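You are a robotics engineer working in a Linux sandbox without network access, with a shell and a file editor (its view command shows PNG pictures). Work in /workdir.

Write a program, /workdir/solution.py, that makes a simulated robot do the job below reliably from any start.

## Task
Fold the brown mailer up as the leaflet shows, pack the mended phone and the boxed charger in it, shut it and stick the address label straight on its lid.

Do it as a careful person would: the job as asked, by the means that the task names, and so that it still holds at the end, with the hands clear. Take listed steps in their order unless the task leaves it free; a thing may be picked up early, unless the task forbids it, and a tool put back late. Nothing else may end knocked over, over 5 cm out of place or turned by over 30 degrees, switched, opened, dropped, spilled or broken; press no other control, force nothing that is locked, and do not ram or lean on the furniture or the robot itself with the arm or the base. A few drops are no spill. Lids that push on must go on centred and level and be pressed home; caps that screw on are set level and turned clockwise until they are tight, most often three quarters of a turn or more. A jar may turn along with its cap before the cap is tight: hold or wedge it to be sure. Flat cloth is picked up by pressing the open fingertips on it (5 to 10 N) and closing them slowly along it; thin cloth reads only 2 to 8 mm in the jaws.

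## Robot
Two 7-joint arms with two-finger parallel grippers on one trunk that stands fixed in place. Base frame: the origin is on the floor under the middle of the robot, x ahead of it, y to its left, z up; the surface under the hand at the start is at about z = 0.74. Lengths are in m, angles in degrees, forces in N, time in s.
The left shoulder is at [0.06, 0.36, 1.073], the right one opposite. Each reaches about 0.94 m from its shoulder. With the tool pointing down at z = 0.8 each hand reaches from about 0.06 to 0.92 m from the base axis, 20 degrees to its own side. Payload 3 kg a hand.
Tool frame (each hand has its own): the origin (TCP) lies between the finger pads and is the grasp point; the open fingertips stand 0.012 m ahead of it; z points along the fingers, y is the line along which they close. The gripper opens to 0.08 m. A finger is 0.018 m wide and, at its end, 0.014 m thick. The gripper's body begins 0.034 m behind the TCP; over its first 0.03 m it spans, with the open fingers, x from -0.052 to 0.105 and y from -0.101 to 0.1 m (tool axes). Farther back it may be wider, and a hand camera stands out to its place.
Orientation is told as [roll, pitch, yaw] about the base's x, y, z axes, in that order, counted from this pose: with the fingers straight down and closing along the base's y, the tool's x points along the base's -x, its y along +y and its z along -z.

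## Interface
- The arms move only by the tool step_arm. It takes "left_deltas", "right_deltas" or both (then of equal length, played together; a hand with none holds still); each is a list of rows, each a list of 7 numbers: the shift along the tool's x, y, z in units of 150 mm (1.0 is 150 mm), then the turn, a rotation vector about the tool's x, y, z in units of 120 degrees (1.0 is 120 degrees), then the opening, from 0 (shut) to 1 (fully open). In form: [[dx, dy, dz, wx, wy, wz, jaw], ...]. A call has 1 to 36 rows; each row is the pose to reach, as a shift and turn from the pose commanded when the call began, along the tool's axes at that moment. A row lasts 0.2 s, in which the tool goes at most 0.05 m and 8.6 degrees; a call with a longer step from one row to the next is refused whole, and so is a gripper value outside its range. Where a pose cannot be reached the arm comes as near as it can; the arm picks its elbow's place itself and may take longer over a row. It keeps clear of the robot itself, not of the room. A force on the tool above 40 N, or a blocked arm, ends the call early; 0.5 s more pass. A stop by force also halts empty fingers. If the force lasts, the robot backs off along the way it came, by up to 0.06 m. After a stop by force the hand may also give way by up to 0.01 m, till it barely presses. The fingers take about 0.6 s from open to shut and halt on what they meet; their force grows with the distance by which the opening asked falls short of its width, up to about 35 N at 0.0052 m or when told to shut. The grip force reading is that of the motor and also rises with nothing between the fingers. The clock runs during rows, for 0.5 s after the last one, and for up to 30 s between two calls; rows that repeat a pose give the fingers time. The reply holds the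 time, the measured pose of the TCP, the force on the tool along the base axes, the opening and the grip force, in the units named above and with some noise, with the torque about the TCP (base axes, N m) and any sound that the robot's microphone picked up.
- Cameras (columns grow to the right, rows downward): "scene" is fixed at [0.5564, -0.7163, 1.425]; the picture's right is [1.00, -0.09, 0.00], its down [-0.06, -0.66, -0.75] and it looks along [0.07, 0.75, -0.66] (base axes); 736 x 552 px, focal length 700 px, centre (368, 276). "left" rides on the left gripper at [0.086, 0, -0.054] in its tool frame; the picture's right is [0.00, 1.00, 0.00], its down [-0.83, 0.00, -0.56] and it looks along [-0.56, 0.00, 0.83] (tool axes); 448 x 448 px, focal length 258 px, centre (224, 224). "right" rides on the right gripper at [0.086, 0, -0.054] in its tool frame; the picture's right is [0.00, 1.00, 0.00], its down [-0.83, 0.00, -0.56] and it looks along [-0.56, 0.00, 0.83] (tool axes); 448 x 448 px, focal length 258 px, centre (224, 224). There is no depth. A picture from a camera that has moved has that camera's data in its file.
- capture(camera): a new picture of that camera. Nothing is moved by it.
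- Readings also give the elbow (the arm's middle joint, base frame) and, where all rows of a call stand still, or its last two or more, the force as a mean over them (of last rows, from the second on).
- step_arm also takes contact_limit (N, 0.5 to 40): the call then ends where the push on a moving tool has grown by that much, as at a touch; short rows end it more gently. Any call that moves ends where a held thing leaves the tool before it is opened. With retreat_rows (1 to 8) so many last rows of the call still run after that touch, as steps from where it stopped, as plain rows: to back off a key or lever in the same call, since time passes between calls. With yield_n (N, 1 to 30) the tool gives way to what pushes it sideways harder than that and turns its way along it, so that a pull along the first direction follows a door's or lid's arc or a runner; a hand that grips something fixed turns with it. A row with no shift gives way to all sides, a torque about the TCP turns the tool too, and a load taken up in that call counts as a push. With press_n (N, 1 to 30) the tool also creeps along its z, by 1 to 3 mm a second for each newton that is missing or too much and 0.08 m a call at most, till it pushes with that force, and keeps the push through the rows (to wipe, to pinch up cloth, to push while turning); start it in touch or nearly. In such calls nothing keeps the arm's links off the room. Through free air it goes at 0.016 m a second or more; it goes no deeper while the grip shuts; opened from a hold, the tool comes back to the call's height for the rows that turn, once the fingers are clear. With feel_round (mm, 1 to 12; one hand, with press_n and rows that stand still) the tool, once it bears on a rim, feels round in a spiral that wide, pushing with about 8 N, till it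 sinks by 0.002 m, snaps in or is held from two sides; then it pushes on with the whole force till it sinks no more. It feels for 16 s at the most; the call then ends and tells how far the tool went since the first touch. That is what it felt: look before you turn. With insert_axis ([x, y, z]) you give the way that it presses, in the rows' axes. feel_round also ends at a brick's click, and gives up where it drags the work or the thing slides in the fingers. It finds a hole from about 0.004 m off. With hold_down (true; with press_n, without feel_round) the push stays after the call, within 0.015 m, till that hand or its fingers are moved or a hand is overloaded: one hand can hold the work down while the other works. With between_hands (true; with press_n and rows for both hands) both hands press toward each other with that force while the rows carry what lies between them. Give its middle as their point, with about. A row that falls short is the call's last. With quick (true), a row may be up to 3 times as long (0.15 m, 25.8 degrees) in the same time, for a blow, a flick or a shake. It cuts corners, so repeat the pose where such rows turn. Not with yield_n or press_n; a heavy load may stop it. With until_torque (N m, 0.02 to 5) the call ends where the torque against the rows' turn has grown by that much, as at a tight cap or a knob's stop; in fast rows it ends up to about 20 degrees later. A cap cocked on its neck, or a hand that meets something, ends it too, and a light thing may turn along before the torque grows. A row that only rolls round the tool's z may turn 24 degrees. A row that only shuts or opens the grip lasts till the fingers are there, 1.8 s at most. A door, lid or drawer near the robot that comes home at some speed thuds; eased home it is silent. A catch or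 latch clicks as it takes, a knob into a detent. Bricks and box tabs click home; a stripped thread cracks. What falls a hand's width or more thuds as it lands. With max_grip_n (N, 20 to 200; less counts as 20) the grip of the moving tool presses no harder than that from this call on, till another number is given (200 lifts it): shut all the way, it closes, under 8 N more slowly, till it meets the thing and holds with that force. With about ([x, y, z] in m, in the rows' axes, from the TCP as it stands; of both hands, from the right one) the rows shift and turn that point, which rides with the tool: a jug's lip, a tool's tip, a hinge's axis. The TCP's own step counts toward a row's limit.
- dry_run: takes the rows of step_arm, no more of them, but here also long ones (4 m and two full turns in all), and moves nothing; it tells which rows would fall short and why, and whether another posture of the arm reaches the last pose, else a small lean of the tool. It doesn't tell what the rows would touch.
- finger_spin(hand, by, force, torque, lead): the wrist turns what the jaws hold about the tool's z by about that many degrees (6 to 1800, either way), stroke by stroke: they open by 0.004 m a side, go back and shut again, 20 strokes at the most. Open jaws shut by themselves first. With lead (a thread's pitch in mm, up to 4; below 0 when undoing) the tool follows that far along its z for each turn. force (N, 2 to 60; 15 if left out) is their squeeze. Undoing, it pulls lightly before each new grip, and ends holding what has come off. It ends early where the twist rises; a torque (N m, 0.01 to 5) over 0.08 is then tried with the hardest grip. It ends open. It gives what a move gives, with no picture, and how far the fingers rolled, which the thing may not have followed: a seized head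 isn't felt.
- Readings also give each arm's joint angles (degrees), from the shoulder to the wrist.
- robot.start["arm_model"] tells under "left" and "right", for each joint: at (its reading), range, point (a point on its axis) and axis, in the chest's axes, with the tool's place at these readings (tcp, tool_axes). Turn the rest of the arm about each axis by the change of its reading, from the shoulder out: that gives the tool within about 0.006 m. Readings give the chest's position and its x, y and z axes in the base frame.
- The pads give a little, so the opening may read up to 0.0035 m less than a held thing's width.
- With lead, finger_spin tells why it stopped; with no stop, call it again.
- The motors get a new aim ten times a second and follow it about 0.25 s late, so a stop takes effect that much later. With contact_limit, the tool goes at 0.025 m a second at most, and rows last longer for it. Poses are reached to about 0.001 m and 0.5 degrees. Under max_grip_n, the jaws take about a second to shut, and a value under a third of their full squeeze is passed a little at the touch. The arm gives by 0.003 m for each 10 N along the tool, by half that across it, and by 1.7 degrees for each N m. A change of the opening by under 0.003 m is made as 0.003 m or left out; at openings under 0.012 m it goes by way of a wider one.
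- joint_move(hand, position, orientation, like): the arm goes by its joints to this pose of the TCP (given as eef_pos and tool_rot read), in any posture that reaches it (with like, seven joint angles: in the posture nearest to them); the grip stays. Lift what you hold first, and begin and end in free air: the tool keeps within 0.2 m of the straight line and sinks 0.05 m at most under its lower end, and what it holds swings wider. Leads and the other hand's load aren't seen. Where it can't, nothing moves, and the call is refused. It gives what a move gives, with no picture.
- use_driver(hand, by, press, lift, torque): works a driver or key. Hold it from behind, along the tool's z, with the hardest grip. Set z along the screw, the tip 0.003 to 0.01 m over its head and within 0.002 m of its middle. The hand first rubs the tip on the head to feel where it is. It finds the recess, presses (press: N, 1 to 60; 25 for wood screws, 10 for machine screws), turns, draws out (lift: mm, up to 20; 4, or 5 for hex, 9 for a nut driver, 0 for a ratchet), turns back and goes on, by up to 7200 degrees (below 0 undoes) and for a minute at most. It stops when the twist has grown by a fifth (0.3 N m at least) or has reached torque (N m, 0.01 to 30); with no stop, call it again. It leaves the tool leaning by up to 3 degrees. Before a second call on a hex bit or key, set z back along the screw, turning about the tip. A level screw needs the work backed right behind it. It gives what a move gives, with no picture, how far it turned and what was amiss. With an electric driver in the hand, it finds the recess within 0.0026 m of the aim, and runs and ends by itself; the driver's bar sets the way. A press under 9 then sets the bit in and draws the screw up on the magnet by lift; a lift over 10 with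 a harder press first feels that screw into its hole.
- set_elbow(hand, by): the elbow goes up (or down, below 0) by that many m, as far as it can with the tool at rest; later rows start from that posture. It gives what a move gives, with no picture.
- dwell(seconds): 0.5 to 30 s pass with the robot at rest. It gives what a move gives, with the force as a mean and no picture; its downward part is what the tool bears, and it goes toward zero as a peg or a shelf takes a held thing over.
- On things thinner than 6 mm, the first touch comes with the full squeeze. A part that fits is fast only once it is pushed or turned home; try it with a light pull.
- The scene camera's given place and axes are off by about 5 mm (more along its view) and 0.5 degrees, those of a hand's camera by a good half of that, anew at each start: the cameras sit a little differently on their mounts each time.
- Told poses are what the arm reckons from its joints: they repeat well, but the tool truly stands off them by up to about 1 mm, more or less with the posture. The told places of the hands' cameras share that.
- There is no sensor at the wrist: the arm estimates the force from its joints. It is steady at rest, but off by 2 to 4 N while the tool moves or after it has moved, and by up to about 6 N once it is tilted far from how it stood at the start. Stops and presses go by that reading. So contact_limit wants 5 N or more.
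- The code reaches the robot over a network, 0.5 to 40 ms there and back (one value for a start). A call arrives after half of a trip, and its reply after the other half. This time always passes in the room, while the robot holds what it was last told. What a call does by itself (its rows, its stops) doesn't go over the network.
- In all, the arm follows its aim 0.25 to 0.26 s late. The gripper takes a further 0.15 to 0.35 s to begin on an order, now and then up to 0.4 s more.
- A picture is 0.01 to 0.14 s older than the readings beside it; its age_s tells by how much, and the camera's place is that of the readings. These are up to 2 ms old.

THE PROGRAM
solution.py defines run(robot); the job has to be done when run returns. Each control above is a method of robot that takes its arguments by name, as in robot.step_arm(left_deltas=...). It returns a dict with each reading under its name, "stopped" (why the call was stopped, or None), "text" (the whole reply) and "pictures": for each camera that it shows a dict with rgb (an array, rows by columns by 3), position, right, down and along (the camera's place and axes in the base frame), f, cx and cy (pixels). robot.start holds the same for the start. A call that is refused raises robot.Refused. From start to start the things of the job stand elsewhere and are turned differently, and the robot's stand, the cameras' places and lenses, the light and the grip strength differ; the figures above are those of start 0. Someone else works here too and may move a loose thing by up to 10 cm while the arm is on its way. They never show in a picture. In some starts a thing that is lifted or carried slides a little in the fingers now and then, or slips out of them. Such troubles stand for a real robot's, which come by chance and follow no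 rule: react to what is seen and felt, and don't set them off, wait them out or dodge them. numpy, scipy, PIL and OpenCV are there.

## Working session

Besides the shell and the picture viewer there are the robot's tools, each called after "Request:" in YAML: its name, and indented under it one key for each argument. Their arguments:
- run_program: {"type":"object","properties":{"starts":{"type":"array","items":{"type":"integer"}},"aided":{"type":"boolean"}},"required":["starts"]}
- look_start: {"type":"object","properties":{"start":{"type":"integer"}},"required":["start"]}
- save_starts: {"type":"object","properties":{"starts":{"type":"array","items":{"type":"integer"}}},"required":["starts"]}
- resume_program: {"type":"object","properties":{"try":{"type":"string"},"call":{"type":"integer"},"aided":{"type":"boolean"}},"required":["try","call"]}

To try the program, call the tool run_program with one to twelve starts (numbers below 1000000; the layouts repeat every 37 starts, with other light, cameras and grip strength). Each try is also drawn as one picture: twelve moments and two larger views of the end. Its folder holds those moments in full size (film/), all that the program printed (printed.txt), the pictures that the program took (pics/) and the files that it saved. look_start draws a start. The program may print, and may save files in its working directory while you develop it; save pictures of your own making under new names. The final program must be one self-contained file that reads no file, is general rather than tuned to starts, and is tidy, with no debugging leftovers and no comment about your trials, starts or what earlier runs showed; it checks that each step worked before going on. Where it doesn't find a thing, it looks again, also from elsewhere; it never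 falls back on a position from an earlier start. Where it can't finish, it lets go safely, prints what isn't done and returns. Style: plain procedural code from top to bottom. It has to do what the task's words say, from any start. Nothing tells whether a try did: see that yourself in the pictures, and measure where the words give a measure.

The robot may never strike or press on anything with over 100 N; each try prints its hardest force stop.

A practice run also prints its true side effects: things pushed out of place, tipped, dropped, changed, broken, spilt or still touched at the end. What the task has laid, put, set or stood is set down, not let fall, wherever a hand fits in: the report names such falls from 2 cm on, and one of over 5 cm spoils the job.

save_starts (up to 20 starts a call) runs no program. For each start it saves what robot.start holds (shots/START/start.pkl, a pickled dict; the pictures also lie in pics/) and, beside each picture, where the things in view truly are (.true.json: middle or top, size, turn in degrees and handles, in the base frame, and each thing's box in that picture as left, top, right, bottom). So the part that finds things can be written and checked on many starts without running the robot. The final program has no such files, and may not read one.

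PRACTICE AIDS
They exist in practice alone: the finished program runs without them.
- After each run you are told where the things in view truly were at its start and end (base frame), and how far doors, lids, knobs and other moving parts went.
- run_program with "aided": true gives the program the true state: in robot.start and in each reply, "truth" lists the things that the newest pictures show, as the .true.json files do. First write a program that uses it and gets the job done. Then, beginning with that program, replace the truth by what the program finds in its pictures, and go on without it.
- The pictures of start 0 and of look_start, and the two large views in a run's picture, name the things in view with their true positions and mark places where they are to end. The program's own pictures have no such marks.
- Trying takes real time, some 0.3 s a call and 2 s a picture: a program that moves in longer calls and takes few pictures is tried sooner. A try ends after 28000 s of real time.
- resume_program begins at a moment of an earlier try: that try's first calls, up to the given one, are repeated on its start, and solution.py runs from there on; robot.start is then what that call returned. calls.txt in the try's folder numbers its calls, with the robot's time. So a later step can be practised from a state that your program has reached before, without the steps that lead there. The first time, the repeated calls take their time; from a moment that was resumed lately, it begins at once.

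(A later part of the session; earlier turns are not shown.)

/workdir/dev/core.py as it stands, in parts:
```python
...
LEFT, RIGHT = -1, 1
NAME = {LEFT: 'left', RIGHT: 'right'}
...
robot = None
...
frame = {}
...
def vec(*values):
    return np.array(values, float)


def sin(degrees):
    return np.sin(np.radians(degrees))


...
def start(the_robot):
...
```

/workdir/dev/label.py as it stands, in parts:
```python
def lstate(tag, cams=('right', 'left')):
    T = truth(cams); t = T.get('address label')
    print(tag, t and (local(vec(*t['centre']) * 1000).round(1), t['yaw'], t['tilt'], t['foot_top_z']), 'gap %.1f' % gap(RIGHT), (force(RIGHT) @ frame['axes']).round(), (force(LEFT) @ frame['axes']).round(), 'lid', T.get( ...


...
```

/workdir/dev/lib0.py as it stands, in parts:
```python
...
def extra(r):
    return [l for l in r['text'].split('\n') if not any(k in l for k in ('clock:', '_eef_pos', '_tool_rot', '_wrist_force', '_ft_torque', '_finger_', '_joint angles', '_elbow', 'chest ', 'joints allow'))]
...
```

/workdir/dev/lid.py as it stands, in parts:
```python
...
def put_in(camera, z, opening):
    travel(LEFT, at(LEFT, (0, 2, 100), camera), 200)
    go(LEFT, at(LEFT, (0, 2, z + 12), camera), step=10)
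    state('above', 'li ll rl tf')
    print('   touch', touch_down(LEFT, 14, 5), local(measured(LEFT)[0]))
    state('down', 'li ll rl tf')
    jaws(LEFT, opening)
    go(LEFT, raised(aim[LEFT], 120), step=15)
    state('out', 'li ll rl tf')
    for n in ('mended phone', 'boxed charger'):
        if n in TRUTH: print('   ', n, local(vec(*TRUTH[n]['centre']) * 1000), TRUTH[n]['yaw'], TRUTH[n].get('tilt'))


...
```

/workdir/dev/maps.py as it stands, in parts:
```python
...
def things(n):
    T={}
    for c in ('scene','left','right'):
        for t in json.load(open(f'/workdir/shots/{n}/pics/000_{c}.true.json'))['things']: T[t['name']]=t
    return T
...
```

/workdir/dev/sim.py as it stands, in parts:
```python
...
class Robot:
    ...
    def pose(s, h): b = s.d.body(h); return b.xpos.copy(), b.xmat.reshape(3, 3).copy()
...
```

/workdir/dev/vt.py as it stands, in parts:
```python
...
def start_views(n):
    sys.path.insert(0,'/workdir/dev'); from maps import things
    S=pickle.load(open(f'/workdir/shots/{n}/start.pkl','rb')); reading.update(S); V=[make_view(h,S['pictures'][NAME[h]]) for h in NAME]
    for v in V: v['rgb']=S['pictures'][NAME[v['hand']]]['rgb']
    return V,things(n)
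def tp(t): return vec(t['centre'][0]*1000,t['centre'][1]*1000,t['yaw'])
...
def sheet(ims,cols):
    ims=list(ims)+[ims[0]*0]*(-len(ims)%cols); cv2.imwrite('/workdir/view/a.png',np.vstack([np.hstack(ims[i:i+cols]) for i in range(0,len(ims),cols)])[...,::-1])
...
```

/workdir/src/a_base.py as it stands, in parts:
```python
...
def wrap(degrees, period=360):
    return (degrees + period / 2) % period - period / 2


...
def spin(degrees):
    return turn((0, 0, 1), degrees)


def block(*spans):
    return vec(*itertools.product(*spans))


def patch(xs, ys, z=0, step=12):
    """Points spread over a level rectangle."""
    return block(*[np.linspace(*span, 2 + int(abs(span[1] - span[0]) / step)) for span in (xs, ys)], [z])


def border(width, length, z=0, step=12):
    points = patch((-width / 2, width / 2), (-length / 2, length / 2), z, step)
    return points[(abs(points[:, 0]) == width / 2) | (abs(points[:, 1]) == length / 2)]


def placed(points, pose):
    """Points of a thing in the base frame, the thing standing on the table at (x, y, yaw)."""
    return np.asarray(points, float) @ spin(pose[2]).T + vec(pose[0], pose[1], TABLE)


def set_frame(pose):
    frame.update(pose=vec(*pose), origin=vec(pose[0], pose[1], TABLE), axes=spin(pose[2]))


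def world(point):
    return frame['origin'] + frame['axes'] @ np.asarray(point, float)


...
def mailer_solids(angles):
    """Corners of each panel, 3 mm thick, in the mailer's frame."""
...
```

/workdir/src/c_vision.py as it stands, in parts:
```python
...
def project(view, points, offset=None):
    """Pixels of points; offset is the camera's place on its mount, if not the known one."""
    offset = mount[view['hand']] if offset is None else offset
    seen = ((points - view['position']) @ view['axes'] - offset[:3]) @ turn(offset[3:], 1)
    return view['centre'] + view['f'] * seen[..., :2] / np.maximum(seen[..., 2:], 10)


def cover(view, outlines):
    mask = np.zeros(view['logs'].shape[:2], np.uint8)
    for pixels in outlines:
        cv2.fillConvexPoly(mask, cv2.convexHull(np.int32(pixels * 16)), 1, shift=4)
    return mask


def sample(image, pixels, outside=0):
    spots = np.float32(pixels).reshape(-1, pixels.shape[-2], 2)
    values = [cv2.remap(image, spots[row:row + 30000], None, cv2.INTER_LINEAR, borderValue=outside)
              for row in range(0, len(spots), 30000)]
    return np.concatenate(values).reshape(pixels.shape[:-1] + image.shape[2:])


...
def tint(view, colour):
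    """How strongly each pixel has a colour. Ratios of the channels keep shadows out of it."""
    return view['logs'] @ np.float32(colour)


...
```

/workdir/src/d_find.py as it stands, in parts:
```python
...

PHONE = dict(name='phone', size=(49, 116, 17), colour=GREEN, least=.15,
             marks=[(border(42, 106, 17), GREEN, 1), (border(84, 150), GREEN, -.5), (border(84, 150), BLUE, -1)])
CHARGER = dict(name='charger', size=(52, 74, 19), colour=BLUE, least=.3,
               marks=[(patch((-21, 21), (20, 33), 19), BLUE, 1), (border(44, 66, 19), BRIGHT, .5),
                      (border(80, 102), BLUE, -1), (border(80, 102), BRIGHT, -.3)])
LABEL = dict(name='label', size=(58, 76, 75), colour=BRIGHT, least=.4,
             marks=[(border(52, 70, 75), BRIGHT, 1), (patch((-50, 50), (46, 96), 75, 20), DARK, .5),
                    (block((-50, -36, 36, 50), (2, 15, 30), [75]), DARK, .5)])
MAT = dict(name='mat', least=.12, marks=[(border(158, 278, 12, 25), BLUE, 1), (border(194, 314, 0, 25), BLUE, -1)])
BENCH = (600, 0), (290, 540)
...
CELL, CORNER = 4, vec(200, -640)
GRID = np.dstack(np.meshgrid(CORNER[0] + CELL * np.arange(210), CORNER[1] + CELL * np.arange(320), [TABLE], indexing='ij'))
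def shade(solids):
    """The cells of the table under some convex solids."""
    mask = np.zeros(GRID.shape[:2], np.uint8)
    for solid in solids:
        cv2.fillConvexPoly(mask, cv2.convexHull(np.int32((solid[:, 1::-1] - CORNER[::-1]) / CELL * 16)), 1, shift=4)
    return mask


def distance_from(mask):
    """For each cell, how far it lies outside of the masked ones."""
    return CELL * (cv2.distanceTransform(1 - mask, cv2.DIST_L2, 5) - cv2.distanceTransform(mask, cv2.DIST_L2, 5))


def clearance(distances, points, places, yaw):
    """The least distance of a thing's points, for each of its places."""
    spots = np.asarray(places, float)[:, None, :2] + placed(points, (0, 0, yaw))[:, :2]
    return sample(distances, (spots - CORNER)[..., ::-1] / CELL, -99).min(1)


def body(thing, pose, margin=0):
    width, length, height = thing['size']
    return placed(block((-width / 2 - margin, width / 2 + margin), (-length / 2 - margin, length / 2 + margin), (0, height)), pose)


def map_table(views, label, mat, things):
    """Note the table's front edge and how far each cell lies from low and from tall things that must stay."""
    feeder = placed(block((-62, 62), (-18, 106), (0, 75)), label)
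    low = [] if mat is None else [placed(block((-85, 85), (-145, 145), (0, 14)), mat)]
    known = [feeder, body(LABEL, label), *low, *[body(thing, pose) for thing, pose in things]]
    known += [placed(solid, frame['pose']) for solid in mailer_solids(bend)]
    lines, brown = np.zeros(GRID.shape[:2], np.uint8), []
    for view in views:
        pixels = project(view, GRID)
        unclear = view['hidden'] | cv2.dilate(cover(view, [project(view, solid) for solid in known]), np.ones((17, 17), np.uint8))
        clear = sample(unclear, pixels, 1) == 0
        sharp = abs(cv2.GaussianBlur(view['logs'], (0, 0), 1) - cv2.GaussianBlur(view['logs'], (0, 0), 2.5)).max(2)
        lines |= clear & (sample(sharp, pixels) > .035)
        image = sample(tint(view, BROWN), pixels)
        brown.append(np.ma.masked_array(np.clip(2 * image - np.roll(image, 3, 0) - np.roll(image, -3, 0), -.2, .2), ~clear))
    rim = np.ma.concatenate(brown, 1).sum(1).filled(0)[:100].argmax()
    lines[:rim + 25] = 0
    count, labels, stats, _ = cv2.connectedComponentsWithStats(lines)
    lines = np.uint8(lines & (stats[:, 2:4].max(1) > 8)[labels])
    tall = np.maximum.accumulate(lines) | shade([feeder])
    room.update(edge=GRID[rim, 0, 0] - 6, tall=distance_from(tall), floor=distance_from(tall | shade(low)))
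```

View /workdir/view/a.png

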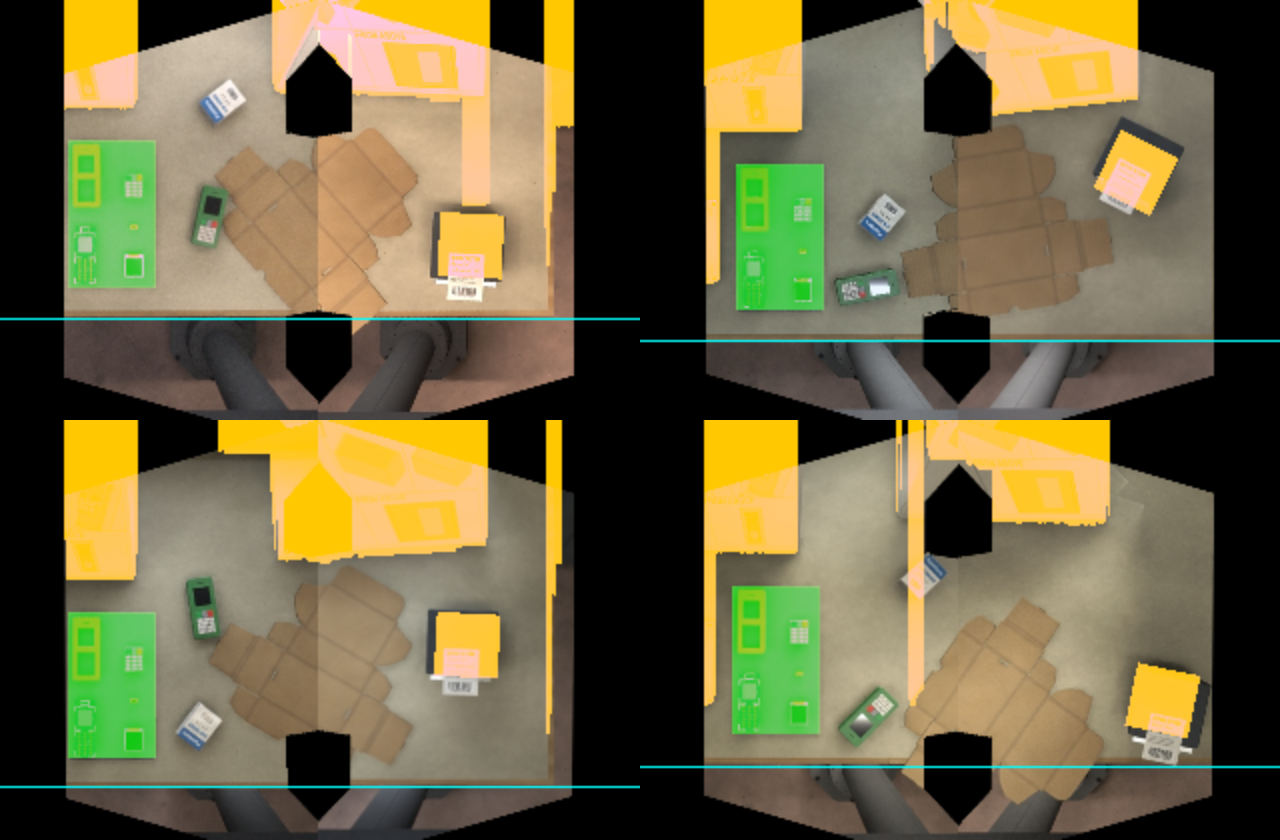

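```bash
cd /workdir; python3 - <<'E'
s=open('src/d_find.py').read()
s=s.replace("colour=GREEN, least=.15","colour=GREEN, least=.2").replace("colour=BLUE, least=.3,","colour=BLUE, least=.42,").replace("colour=BRIGHT, least=.4","colour=BRIGHT, least=.72").replace("least=.12","least=.1")
s=s.replace("""(border(44, 66, 19), BRIGHT, .5),
                      (border(80, 102), BLUE, -1), (border(80, 102), BRIGHT, -.3)])""","""(patch((-21, 21), (-32, 10), 19), BLUE, .7),
                      (border(44, 66, 19), BRIGHT, .4), (border(80, 102), BLUE, -1), (border(80, 102), BRIGHT, -.3)])""")
a=s.index('def clearance'); b=s.index('def body')
s=s[:a]+'''def crowding(distances, points, places, yaw, margin):
    """For each place of a thing, how badly its points intrude on the margin round obstacles."""
    spots = np.asarray(places, float)[:, None, :2] + placed(points, (0, 0, yaw))[:, :2]
    return (np.maximum(margin - sample(distances, (spots - CORNER)[..., ::-1] / CELL, -99), 0) ** 2).sum(1)


'''+s[b:]
a=s.index('def map_table')
s=s[:a]+'''def map_table(views, label, mat, things):
    """Note the table's front edge, and the cells taken by the mat, the feeder and the stands at the back."""
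    feeder = placed(block((-62, 62), (-18, 106), (0, 75)), label)
    low = [] if mat is None else [placed(block((-85, 85), (-145, 145), (0, 14)), mat)]
    known = [feeder, body(LABEL, label), *low, *[body(thing, pose) for thing, pose in things]]
    known += [placed(solid, frame['pose']) for solid in mailer_solids(bend)]
    lines = seen = rim = 0
    for view in views:
        pixels = project(view, GRID)
        unclear = view['hidden'] | cv2.dilate(cover(view, [project(view, solid) for solid in known]), np.ones((13, 13), np.uint8))
        clear = sample(unclear, pixels, 1) == 0
        sharp = abs(cv2.GaussianBlur(view['logs'], (0, 0), 1) - cv2.GaussianBlur(view['logs'], (0, 0), 2.5)).max(2)
        lines += clear * cv2.dilate(np.uint8(sample(sharp, pixels) > .03), np.ones((3, 3), np.uint8))
        seen += clear
        brown = sample(tint(view, BROWN), pixels)
        rim += (clear * np.clip(2 * brown - np.roll(brown, 3, 0) - np.roll(brown, -3, 0), -.2, .2)).sum(1)
    edge = rim[:100].argmax()
    lines[:edge + 80] = 0
    _, labels, stats, _ = cv2.connectedComponentsWithStats(np.uint8(lines > seen / 2))
    stands = np.uint8((labels > 0) & (stats[:, 2:4].max(1) > 10)[labels])
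    room.update(edge=GRID[edge, 0, 0] - 6, tall=np.maximum.accumulate(stands) | shade([feeder]), low=shade(low))


def rims(*rectangles):
    """Points on the rims of rectangles (left, right, front, back)."""
    return np.concatenate([border(x1 - x0, y1 - y0, 0, 20) + ((x0 + x1) / 2, (y0 + y1) / 2, 0) for x0, x1, y0, y1 in rectangles])


# what the flat mailer and the hands sweep while it is folded: near the table, and below the feeder's top
LOW_SWEEP = [(-242, 242, -56, 56), (-260, -190, -165, -56), (-140, 140, -145, -56), (-172, 172, 56, 107),
             (-128, 128, 107, 190), (-75, 75, 190, 252)]
HIGH_SWEEP = [(-264, 264, -160, 120), (264, 344, -20, 20), (-344, -264, -75, -35), (-215, 215, 120, 205)]
PIVOT = vec(0, 45, 0)


def plan_work_pose():
    """Where the mailer, with its front to the robot, has room to be folded and is within easy reach."""
    floor, tall = distance_from(room['low'] | room['tall']), distance_from(room['tall'])
    places, options = block(np.arange(490, 700, 5), np.arange(-160, 161, 5)), []
    for yaw in range(-106, -73, 4):
        support = places[:, 0] + placed([(30, -138, 0)], (0, 0, yaw))[0, 0] - room['edge']
        costs = (crowding(floor, rims(*LOW_SWEEP), places, yaw, 20) + crowding(tall, rims(*HIGH_SWEEP), places, yaw, 20)
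                 + 30 * np.minimum(support, 0) ** 2 + (yaw + 90) ** 2 + (places[:, 0] - 490) / 2 + (places[:, 1] + 20) ** 2 / 100)
        options.append((costs.min(), *places[costs.argmin()], yaw))
    return vec(*min(options)[1:])


def first_ear_sweep(side, camera):
    """Where the hands come down to fold a back ear: near the table, and below the feeder's top."""
    reach = sorted((73 + 110 * sin(camera), 73 - 55 * sin(camera)))
    return [rims(*rectangles) * (side, 1, 1) for rectangles in (
        [(130, 175, 60, 86), (-245, -120, -48, 48)],
        [(-50, 260, 40, 106), (30, 180, *reach), (-245, -160, -22, 22), (-170, -90, -104, 104)])]


def outward(hand, bearing):
    """A bearing of the base frame as a hand sees it: 0 is to its own side, -90 is towards the robot."""
    return wrap(hand * bearing + 90)


def plan_first_ear():
    """The hand, the back ear and the bearing of the hand's camera that suit the mailer as it lies."""
    floor, tall = distance_from(room['low'] | room['tall']), distance_from(room['tall'])
    place, yaw, options = [frame['pose']], frame['pose'][2], []
    for hand, side, camera in itertools.product(NAME, NAME, (-90, 90)):
        low, high = first_ear_sweep(side, camera)
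        ear, pinned = world((side * 150, 73, 0)), world([(-side * 128, 0, 0)][0])
        cost = crowding(floor, low, place, yaw, 8)[0] + crowding(tall, high, place, yaw, 12)[0]
        cost += 30 * sum(min(point[0] - room['edge'] - margin, 0) ** 2 for point, margin in ((ear, 5), (pinned, 33 * abs(sin(yaw - 90)))))
        cost += max(150 - hand * (pinned[1] - ear[1]), 0) ** 2 / 50 + abs(outward(hand, yaw + camera) + 30)
        options.append((cost + 10 * (hand == LEFT), hand, side, camera))
    return min(options)[1:]


def slide_poses(start, goal):
    """Poses of the mailer on its way: first shifted, then turned about its middle."""
    begin, end, swing = placed(PIVOT, start), placed(PIVOT, goal), wrap(goal[2] - start[2])
    middle = end - vec(min(abs(swing) / 4, 15), 0, 0)
    way = [(begin + share * (middle - begin), start[2]) for share in np.linspace(0, 1, 5)]
    way += [(middle, start[2] + share * swing) for share in np.linspace(0, 1, 2 + int(abs(swing) / 10))[1:]] + [(end, start[2] + swing)]
    return [vec(*(pivot - spin(yaw) @ PIVOT)[:2], yaw) for pivot, yaw in way]


def grip_bearing(yaw):
    """Bearing of the left hand's camera when it holds a thing across its width."""
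    return wrap(yaw - 45, 180) + 135


def plan_parking(thing, pose, others, needed, goal):
    """A pose of the thing that is out of the way and where the left hand can take it again; None if it has one."""
    width, length, _ = thing['size']
    taken = room['low'] | room['tall'] | shade(others)
    around, beside = distance_from(taken | needed), distance_from(taken)
    above = distance_from(room['tall'] | shade([placed(block((-110, 110), (-55, 170), [0]), goal)]))
    def costs(places, bearing):
        outline, hand = rims((-length / 2, length / 2, -width / 2, width / 2)), rims((-52, 104, -20, 20), (-28, 28, -100, 100))
        front = places[:, 0] + placed(outline, (0, 0, bearing))[:, 0].min() - room['edge']
        reach = np.hypot(places[:, 0] - 60, places[:, 1] - 360)
        return (crowding(around, outline, places, bearing, 12) + crowding(beside, rims((-9, 9, -46, 46)), places, bearing, 4)
                + crowding(above, hand, places, bearing, 0) + 9 * np.minimum(front - 5, 0) ** 2 + np.maximum(abs(reach - 565) - 220, 0) ** 2)
    bearing = grip_bearing(pose[2])
    if costs(vec(pose), bearing)[0] < 40:
        return None
    places, options = block(np.arange(330, 900, 6), np.arange(0, 460, 6)), []
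    for to in range(50, 225, 10):
        total = costs(places, to) + np.linalg.norm(places - pose[:2], axis=1) / 20 + abs(to - bearing) / 20
        options.append((total.min(), *places[total.argmin()], pose[2] + to - bearing))
    return vec(*min(options)[1:])


def needed_cells(goal, side, camera):
    """The cells that must be clear of loose things for the mailer to be brought to its place and folded."""
    solids = [placed(solid, pose) for pose in slide_poses(frame['pose'], goal) for solid in mailer_solids({})]
    solids += [placed(rims(rectangle), goal) for rectangle in LOW_SWEEP]
    return shade(solids + [placed([(side * x, y, 0) for x in (130, 175) for y in (60, 86)], frame['pose'])])
'''
s=s.replace("world([(-side * 128, 0, 0)][0])","world((-side * 128, 0, 0))")
open('src/d_find.py','w').write(s)
E
cat > /tmp/t3.py <<'E'
sys.path.insert(0,'/workdir/dev'); from maps import things
ims=[]; extra={12:(610,415),19:(560,415),20:(560,465),21:(610,415),23:(510,315),26:(660,365)}
for n in range(int(sys.argv[2]),int(sys.argv[3])):
    T=things(n); off={'parts rest':(0,0),'display module':(100,45),'keypad':(-55,45),'earpiece':(25,45),'main board':(80,-50),'front shell':(-75,-47)}
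    k=[k for k in off if k in T]; mx,my=np.array(T[k[0]]['centre'][:2])*1000+off[k[0]] if k else extra[n]
    set_frame(tp(T['brown mailer'])); edge=mx-205; foot=max(edge+410,776)
    room.update(edge=edge,low=shade([placed(block((-85,85),(-145,145),[0]),(mx,my,90))]),tall=shade([placed(block((-62,62),(-18,106),[0]),tp(T['address label'])),block((foot,1100),(-350,my-85-190),[0]),block((foot+10,1100),(my-45,640),[0])]))
    t=time.time(); goal=plan_work_pose(); hand,side,cam=plan_first_ear(); need=needed_cells(goal,side,cam)
    im=np.full(need.shape+(3,),255,np.uint8); im[need>0]=(230,230,160); im[room['low']>0]=160; im[room['tall']>0]=90; im[:int((edge-200)/4)]//=2
    sw=shade([placed(s,p) for p in slide_poses(frame['pose'],goal) for s in mailer_solids({})]); hit=distance_from(room['low']|room['tall'])[sw>0].min()
    def poly(P,c): cv2.polylines(im,[cv2.convexHull(np.int32((P[:,1::-1]-CORNER[::-1])/CELL))],1,c)
    for s in mailer_solids({}): poly(placed(s,frame['pose']),(200,120,0))
    P=[tp(T['mended phone']),tp(T['boxed charger'])]; TH=[PHONE,CHARGER]; mv=''
    fg=[distance_from(room['low']|shade([body(TH[1-i],P[1-i])])) for i in (0,1)]; fg=[round(float(sample(fg[i],((placed(rims((-45,45,-9,9)),P[i])[:,:2]-CORNER)[:,::-1]/CELL)[None]).min())) for i in (0,1)]
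    for i in (0,1):
        poly(body(TH[i],P[i]),(0,200,0)); q=plan_parking(TH[i],P[i],[body(TH[1-i],P[1-i])],need,goal)
        if q is not None:
            P[i]=q; poly(body(TH[i],q),(255,0,0)); mv+=f" {TH[i]['name']}:{distance_from(need|room['low']|room['tall'])[shade([body(TH[i],q)])>0].min():.0f}"
    for r in first_ear_sweep(side,cam)[:1]: 
        for p in placed(r,frame['pose']): cv2.circle(im,np.int32((p[1::-1]-CORNER[::-1])/CELL),0,(0,0,255))
    print(n,int(frame['pose'][2]),goal.astype(int),'hand',hand,'side',side,cam,'sweep %.0f'%hit,'fingers',fg,mv); im=im[::-1,::-1][:200,30:290].copy(); cv2.putText(im,str(n),(3,15),0,.6,(255,0,0),2); ims.append(im)
print(time.time()-t); sheet(ims,7)
E
python3 dev/vt.py "$(cat /tmp/t3.py)" 0 37
```

```text
0 -66 [545  10 -90] hand -1 side -1 -90 sweep -28 fingers [136, 63]  phone:22 charger:11
1 -138 [545  70 -74] hand 1 side 1 90 sweep 8 fingers [64, 130]  phone:11
2 -87 [495 -20 -90] hand 1 side 1 -90 sweep -4 fingers [132, 116]  phone:6 charger:9
3 -59 [495 -20 -90] hand 1 side 1 -90 sweep 20 fingers [40, 129]  phone:16
4 -85 [495  70 -94] hand 1 side 1 -90 sweep 20 fingers [54, 114]  phone:12 charger:20
5 -129 [490  20 -82] hand 1 side 1 -90 sweep -36 fingers [58, 79]  phone:32
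6 -21 [580  25 -74] hand -1 side -1 90 sweep -16 fingers [22, 38]  phone:9 charger:4
7 114 [590  85 -86] hand 1 side -1 90 sweep 12 fingers [10, 57]  charger:16
8 -80 [495 -20 -90] hand -1 side -1 -90 sweep -12 fingers [47, 64]  phone:13 charger:16
9 -101 [590  10 -86] hand -1 side -1 -90 sweep 12 fingers [26, 159]  phone:12 charger:4
10 -56 [495  85 -90] hand 1 side 1 -90 sweep 14 fingers [127, 76]  phone:16 charger:14
11 -113 [645 -50 -90] hand -1 side -1 -90 sweep 4 fingers [32, 124]  phone:12 charger:24
12 -103 [545 -10 -90] hand -1 side -1 -90 sweep -4 fingers [130, 91]  phone:11 charger:11
13 -106 [495 -20 -90] hand -1 side -1 -90 sweep -8 fingers [32, 72]  phone:12 charger:16
14 -85 [545 -20 -90] hand 1 side 1 -90 sweep 8 fingers [59, 105]  phone:9 charger:9
15 -120 [490  50 -90] hand -1 side -1 -90 sweep 28 fingers [53, 48]  phone:12 charger:11
16 170 [545 -20 -90] hand 1 side -1 90 sweep -44 fingers [95, 77]  phone:8 charger:20
17 37 [495 -20 -90] hand -1 side 1 90 sweep -24 fingers [43, 121]  phone:16 charger:13
18 -91 [545 -20 -90] hand -1 side -1 -90 sweep 8 fingers [37, 109]  phone:16
19 -98 [495 -20 -90] hand -1 side -1 -90 sweep 20 fingers [144, 110]  phone:12 charger:16
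20 117 [495 -10 -90] hand -1 side 1 90 sweep 20 fingers [182, 180]  phone:11 charger:14
21 -100 [545 -20 -90] hand -1 side -1 -90 sweep -36 fingers [98, 112]  phone:12 charger:14
22 -72 [535 -35 -78] hand 1 side 1 -90 sweep -64 fingers [46, 21]  phone:14 charger:17
23 -82 [490 -25 -82] hand -1 side -1 -90 sweep 20 fingers [60, -8]  phone:16 charger:12
24 29 [590   5 -86] hand -1 side 1 90 sweep 12 fingers [43, 28]  phone:17 charger:9
25 -70 [490 110 -82] hand 1 side 1 -90 sweep 20 fingers [99, 45]  phone:11 charger:8
26 -64 [595  30 -74] hand 1 side 1 -90 sweep -8 fingers [-19, 16]  phone:12 charger:4
27 -89 [545 -50 -90] hand 1 side 1 -90 sweep 12 fingers [53, 88]  phone:16 charger:12
28 145 [495  10 -82] hand 1 side -1 90 sweep 16 fingers [57, 171]  phone:12 charger:24
29 -120 [495  50 -90] hand -1 side -1 -90 sweep 16 fingers [68, 55]  phone:12 charger:16
30 -138 [495 -50 -90] hand 1 side 1 90 sweep 20 fingers [71, 139]  phone:11 charger:80
31 -64 [545 -20 -90] hand -1 side -1 -90 sweep -60 fingers [40, 80]  phone:16 charger:12
32 -104 [590 -20 -86] hand -1 side -1 -90 sweep 12 fingers [30, 59]  phone:11
33 -103 [590 -45 -86] hand -1 side -1 -90 sweep -8 fingers [5, 107]  phone:11 charger:16
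34 -90 [645  70 -90] hand 1 side 1 -90 sweep 12 fingers [60, 91]  phone:12 charger:12
35 -145 [495 -15 -90] hand 1 side 1 90 sweep 20 fingers [16, 25]  phone:12
36 38 [545 -20 -90] hand -1 side 1 90 sweep -24 fingers [65, 68]  phone:14 charger:13
1.07362961769104
```

View /workdir/view/a.png

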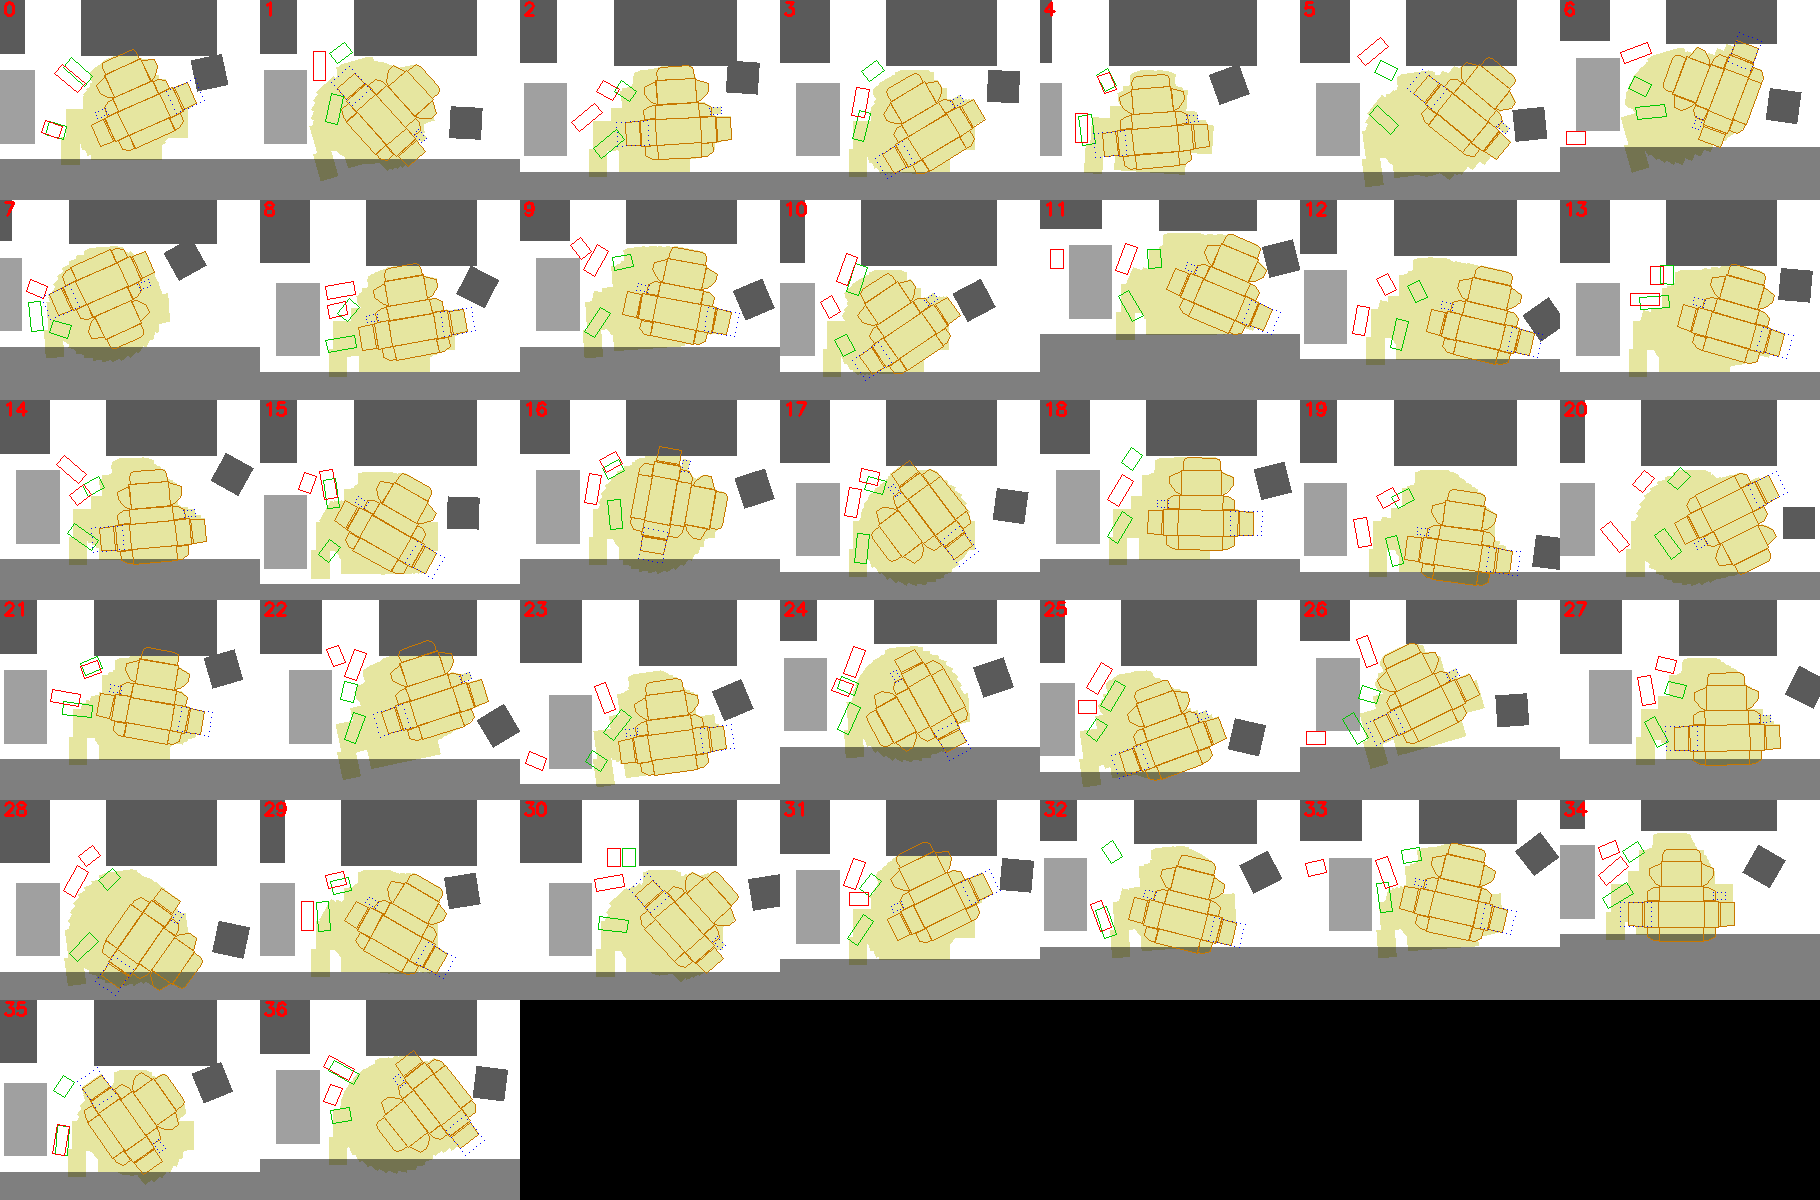

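```bash
cd /workdir && ls && wc -l src/*.py && cat mk.py && cat dev/over.py && cat pr.sh
```

```text
__pycache__
dev
mk.py
mk.sh
mont.py
pics
pr.sh
runs
shots
solution.py
src
start0
view
  120 src/a_base.py
  132 src/b_motion.py
  148 src/c_vision.py
  232 src/d_find.py
  180 src/e_look.py
  255 src/f_fold.py
  162 src/g_lid.py
   65 src/h_run.py
 1294 total
#!/usr/bin/env python3
"""mk.py final | mk.py "dict(opts)" [run step]: builds solution.py (with the practice overlay unless final)"""
import sys,glob,pickle,base64,zlib,py_compile
s=''.join(open(f).read() for f in sorted(glob.glob('/workdir/src/*.py')))
if sys.argv[1]!='final':
    o=eval(sys.argv[1])
    if len(sys.argv)>2:
        d=glob.glob(f'/workdir/runs/{sys.argv[2]}*')[0]; n,z=pickle.load(open(d+'/log.pkl','rb'))[0][int(sys.argv[3])]
        o.update(first=int(sys.argv[3]),call=n,state=base64.b64encode(zlib.compress(z)).decode()); print('resume',d.split('/')[-1],n)
    s+=f'\n\nOPT = {o!r}\n'+open('/workdir/dev/over.py').read()+''.join(open('/workdir/dev/'+f).read() for f in o.get('extra','').split())
open('/workdir/solution.py','w').write(s); py_compile.compile('/workdir/solution.py',doraise=True)


# ======== practice overlay
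import pickle, base64, zlib, time
np.set_printoptions(precision=1, suppress=True, linewidth=200)
TRUTH = {}; LOG = []; COUNT = [OPT.get('call', 0)]; STEP = [-1]; T0 = time.time()
class Counted:
    def __init__(s, r): s.r = r; s.start = r.start; s.Refused = r.Refused
    def __getattr__(s, k):
        f = getattr(s.r, k)
        def g(**kw):
            COUNT[0] += 1
            try: out = f(**kw)
            except s.Refused as why: print('  REFUSED', k, kw.get('hand'), str(why)[:90]); raise
            for l in out.get('text', '').split('\n'):
                if 'heard' in l or 'out of reach' in l: print('  @%d' % COUNT[0], l[:170])
            if k == 'capture':
                TRUTH.update({t['name']: t for t in out.get('truth') or []})
                LOG.append(dict(n=COUNT[0], step=STEP[0], cam=kw['camera'], truth=out.get('truth'), frame=frame.get('pose'), bend=dict(bend), locked=set(locked), mount=dict(mount), reading={a: b for a, b in reading.items() if a not in ('pictures', 'truth', 'arm_model', 'text')}))
            return out
        return g
def tname(p): return 'brown mailer ' + {'tuck': 'tuck flap'}.get(p, p) if isinstance(p, str) else f"brown mailer {NAME[p[1]]} {p[0].replace('wing', 'lid wing')}"
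def sname(p): return (p[0] + p.split()[-1][:2] if ' ' in p else p[:2]) if isinstance(p, str) else NAME[p[1]][0] + sname(p[0])
def tpose(n): t = TRUTH.get(n); return None if t is None else vec(t['centre'][0] * 1000, t['centre'][1] * 1000, t['yaw'])
def I(v): return ','.join(f'{x:.0f}' for x in v)
LAST = {}
_measure = measure_mailer
def measure_mailer(views, changed=()):
    ok = _measure(views, changed); t = tpose('brown mailer'); s = ''
    if t is not None:
        e = frame['pose'] - t; e[2] = wrap(e[2])
        if abs(e).max() > 1.3 or not ok: s += f' ERR{e.round(1)}' + ('' if ok else ' LOST')
        if TRUTH['brown mailer']['tilt'] > 1: s += f" tilt{TRUTH['brown mailer']['tilt']}"
    for p in PANELS:
        a = TRUTH.get(tname(p), {}).get('now')
        if a is None: continue
        if abs(a - bend.get(p, 0)) > 7: s += f' {sname(p)}={a:.0f}({bend.get(p, 0):.0f})'
        elif abs(a - LAST.get(p, 0)) > 4: s += f' {sname(p)}={a:.0f}'
        else: continue
        LAST[p] = a
    if s: print('  ' + ('c' if len(views) == 1 else 'v') + s)
    TRUTH.clear(); return ok
_find = find
def find(views, thing, around, span):
    p = _find(views, thing, around, span); t = tpose({'phone': 'mended phone', 'charger': 'boxed charger', 'label': 'address label', 'mat': 'parts rest'}[thing['name']])
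    if p is None: print('  NOT FOUND', thing['name'], t)
    elif t is not None:
        e = p - t; e[2] = wrap(e[2], 180)
        if abs(e).max() > (8 if thing is MAT else 2.5): print('  find', thing['name'], 'ERR', e)
    return p
def state(tag='', cams=('right', 'left')):
    TRUTH.clear()
    for c in cams: robot.capture(camera=c)
    t = tpose('brown mailer'); A = ' '.join(f"{sname(p)}={TRUTH[tname(p)]['now']:.1f}" for p in PANELS if tname(p) in TRUTH and sname(p) in OPT.get('show', '').split())
    F = ' '.join(f"{NAME[h][0].upper()}[{I(vec(*reading[NAME[h] + '_wrist_force']) @ frame['axes'])}]g{gap(h):.0f}" for h in NAME)
    print('   ', tag, A, '' if t is None else f"d={I(local(vec(*t[:2], 740))[:2])},{wrap(t[2] - frame['pose'][2]):.0f} t{TRUTH['brown mailer']['tilt']}", F); TRUTH.clear()
_move = move
def move(ways, **o):
    import inspect as ins
    try: return _move(ways, **o)
    finally:
        fs = [f for f in ins.stack(0)[1:5] if f.function not in ('go', 'both', 'jaws')]
        if fs and fs[0].function in OPT.get('trace', '').split(): state(f'{fs[0].function[:7]}:{fs[0].lineno}', OPT.get('cams', ('right', 'left')))
SAVED = ('aim', 'mount', 'frame', 'bend', 'locked', 'places_of', 'room'); STATES = {}
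_achieve = achieve
def achieve(what, step, *a):
    STEP[0] += 1
    if STEP[0] < OPT.get('first', 0) or STEP[0] in OPT.get('skip', ()): return
    if STEP[0] > OPT.get('last', 99): raise Trouble('end')
    if STEP[0] == OPT.get('first', 0) and 'state' in OPT:
        z = pickle.loads(zlib.decompress(base64.b64decode(OPT['state'])))
        for k in SAVED: globals()[k].clear(); globals()[k].update(z[k])
        reading.update(z['reading']); LAST.update(bend)
    STATES[STEP[0]] = COUNT[0], pickle.dumps({**{k: globals()[k] for k in SAVED}, 'reading': {a: b for a, b in reading.items() if a not in ('pictures', 'truth', 'arm_model')}})
    print(f'{STEP[0]}@{COUNT[0]} {what}')
    try: _achieve(what, step, *a)
    finally:
        pickle.dump((STATES, LOG), open('log.pkl', 'wb'))
    if step is survey: print('  edge', room['edge'], 'goal', room['goal'], 'err', wrap(frame['pose'] - tpose('brown mailer')) if 'brown mailer' in TRUTH else '')
_run = run
def run(r):
    try: _run(Counted(r))
    finally: print(f'real {time.time() - T0:.0f} s')
#!/bin/bash
# pr.sh [from] [to]: compact print of the newest run
f=$(ls -d /workdir/runs/* | tail -1)/printed.txt; sed -n "${1:-1},${2:-999}p" $f | sed 's/ .bea=8[789]//g;s/ | d=/ /;s/dyaw=//;s/tilt=//;s/  */ /g' | cut -c1-150
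```

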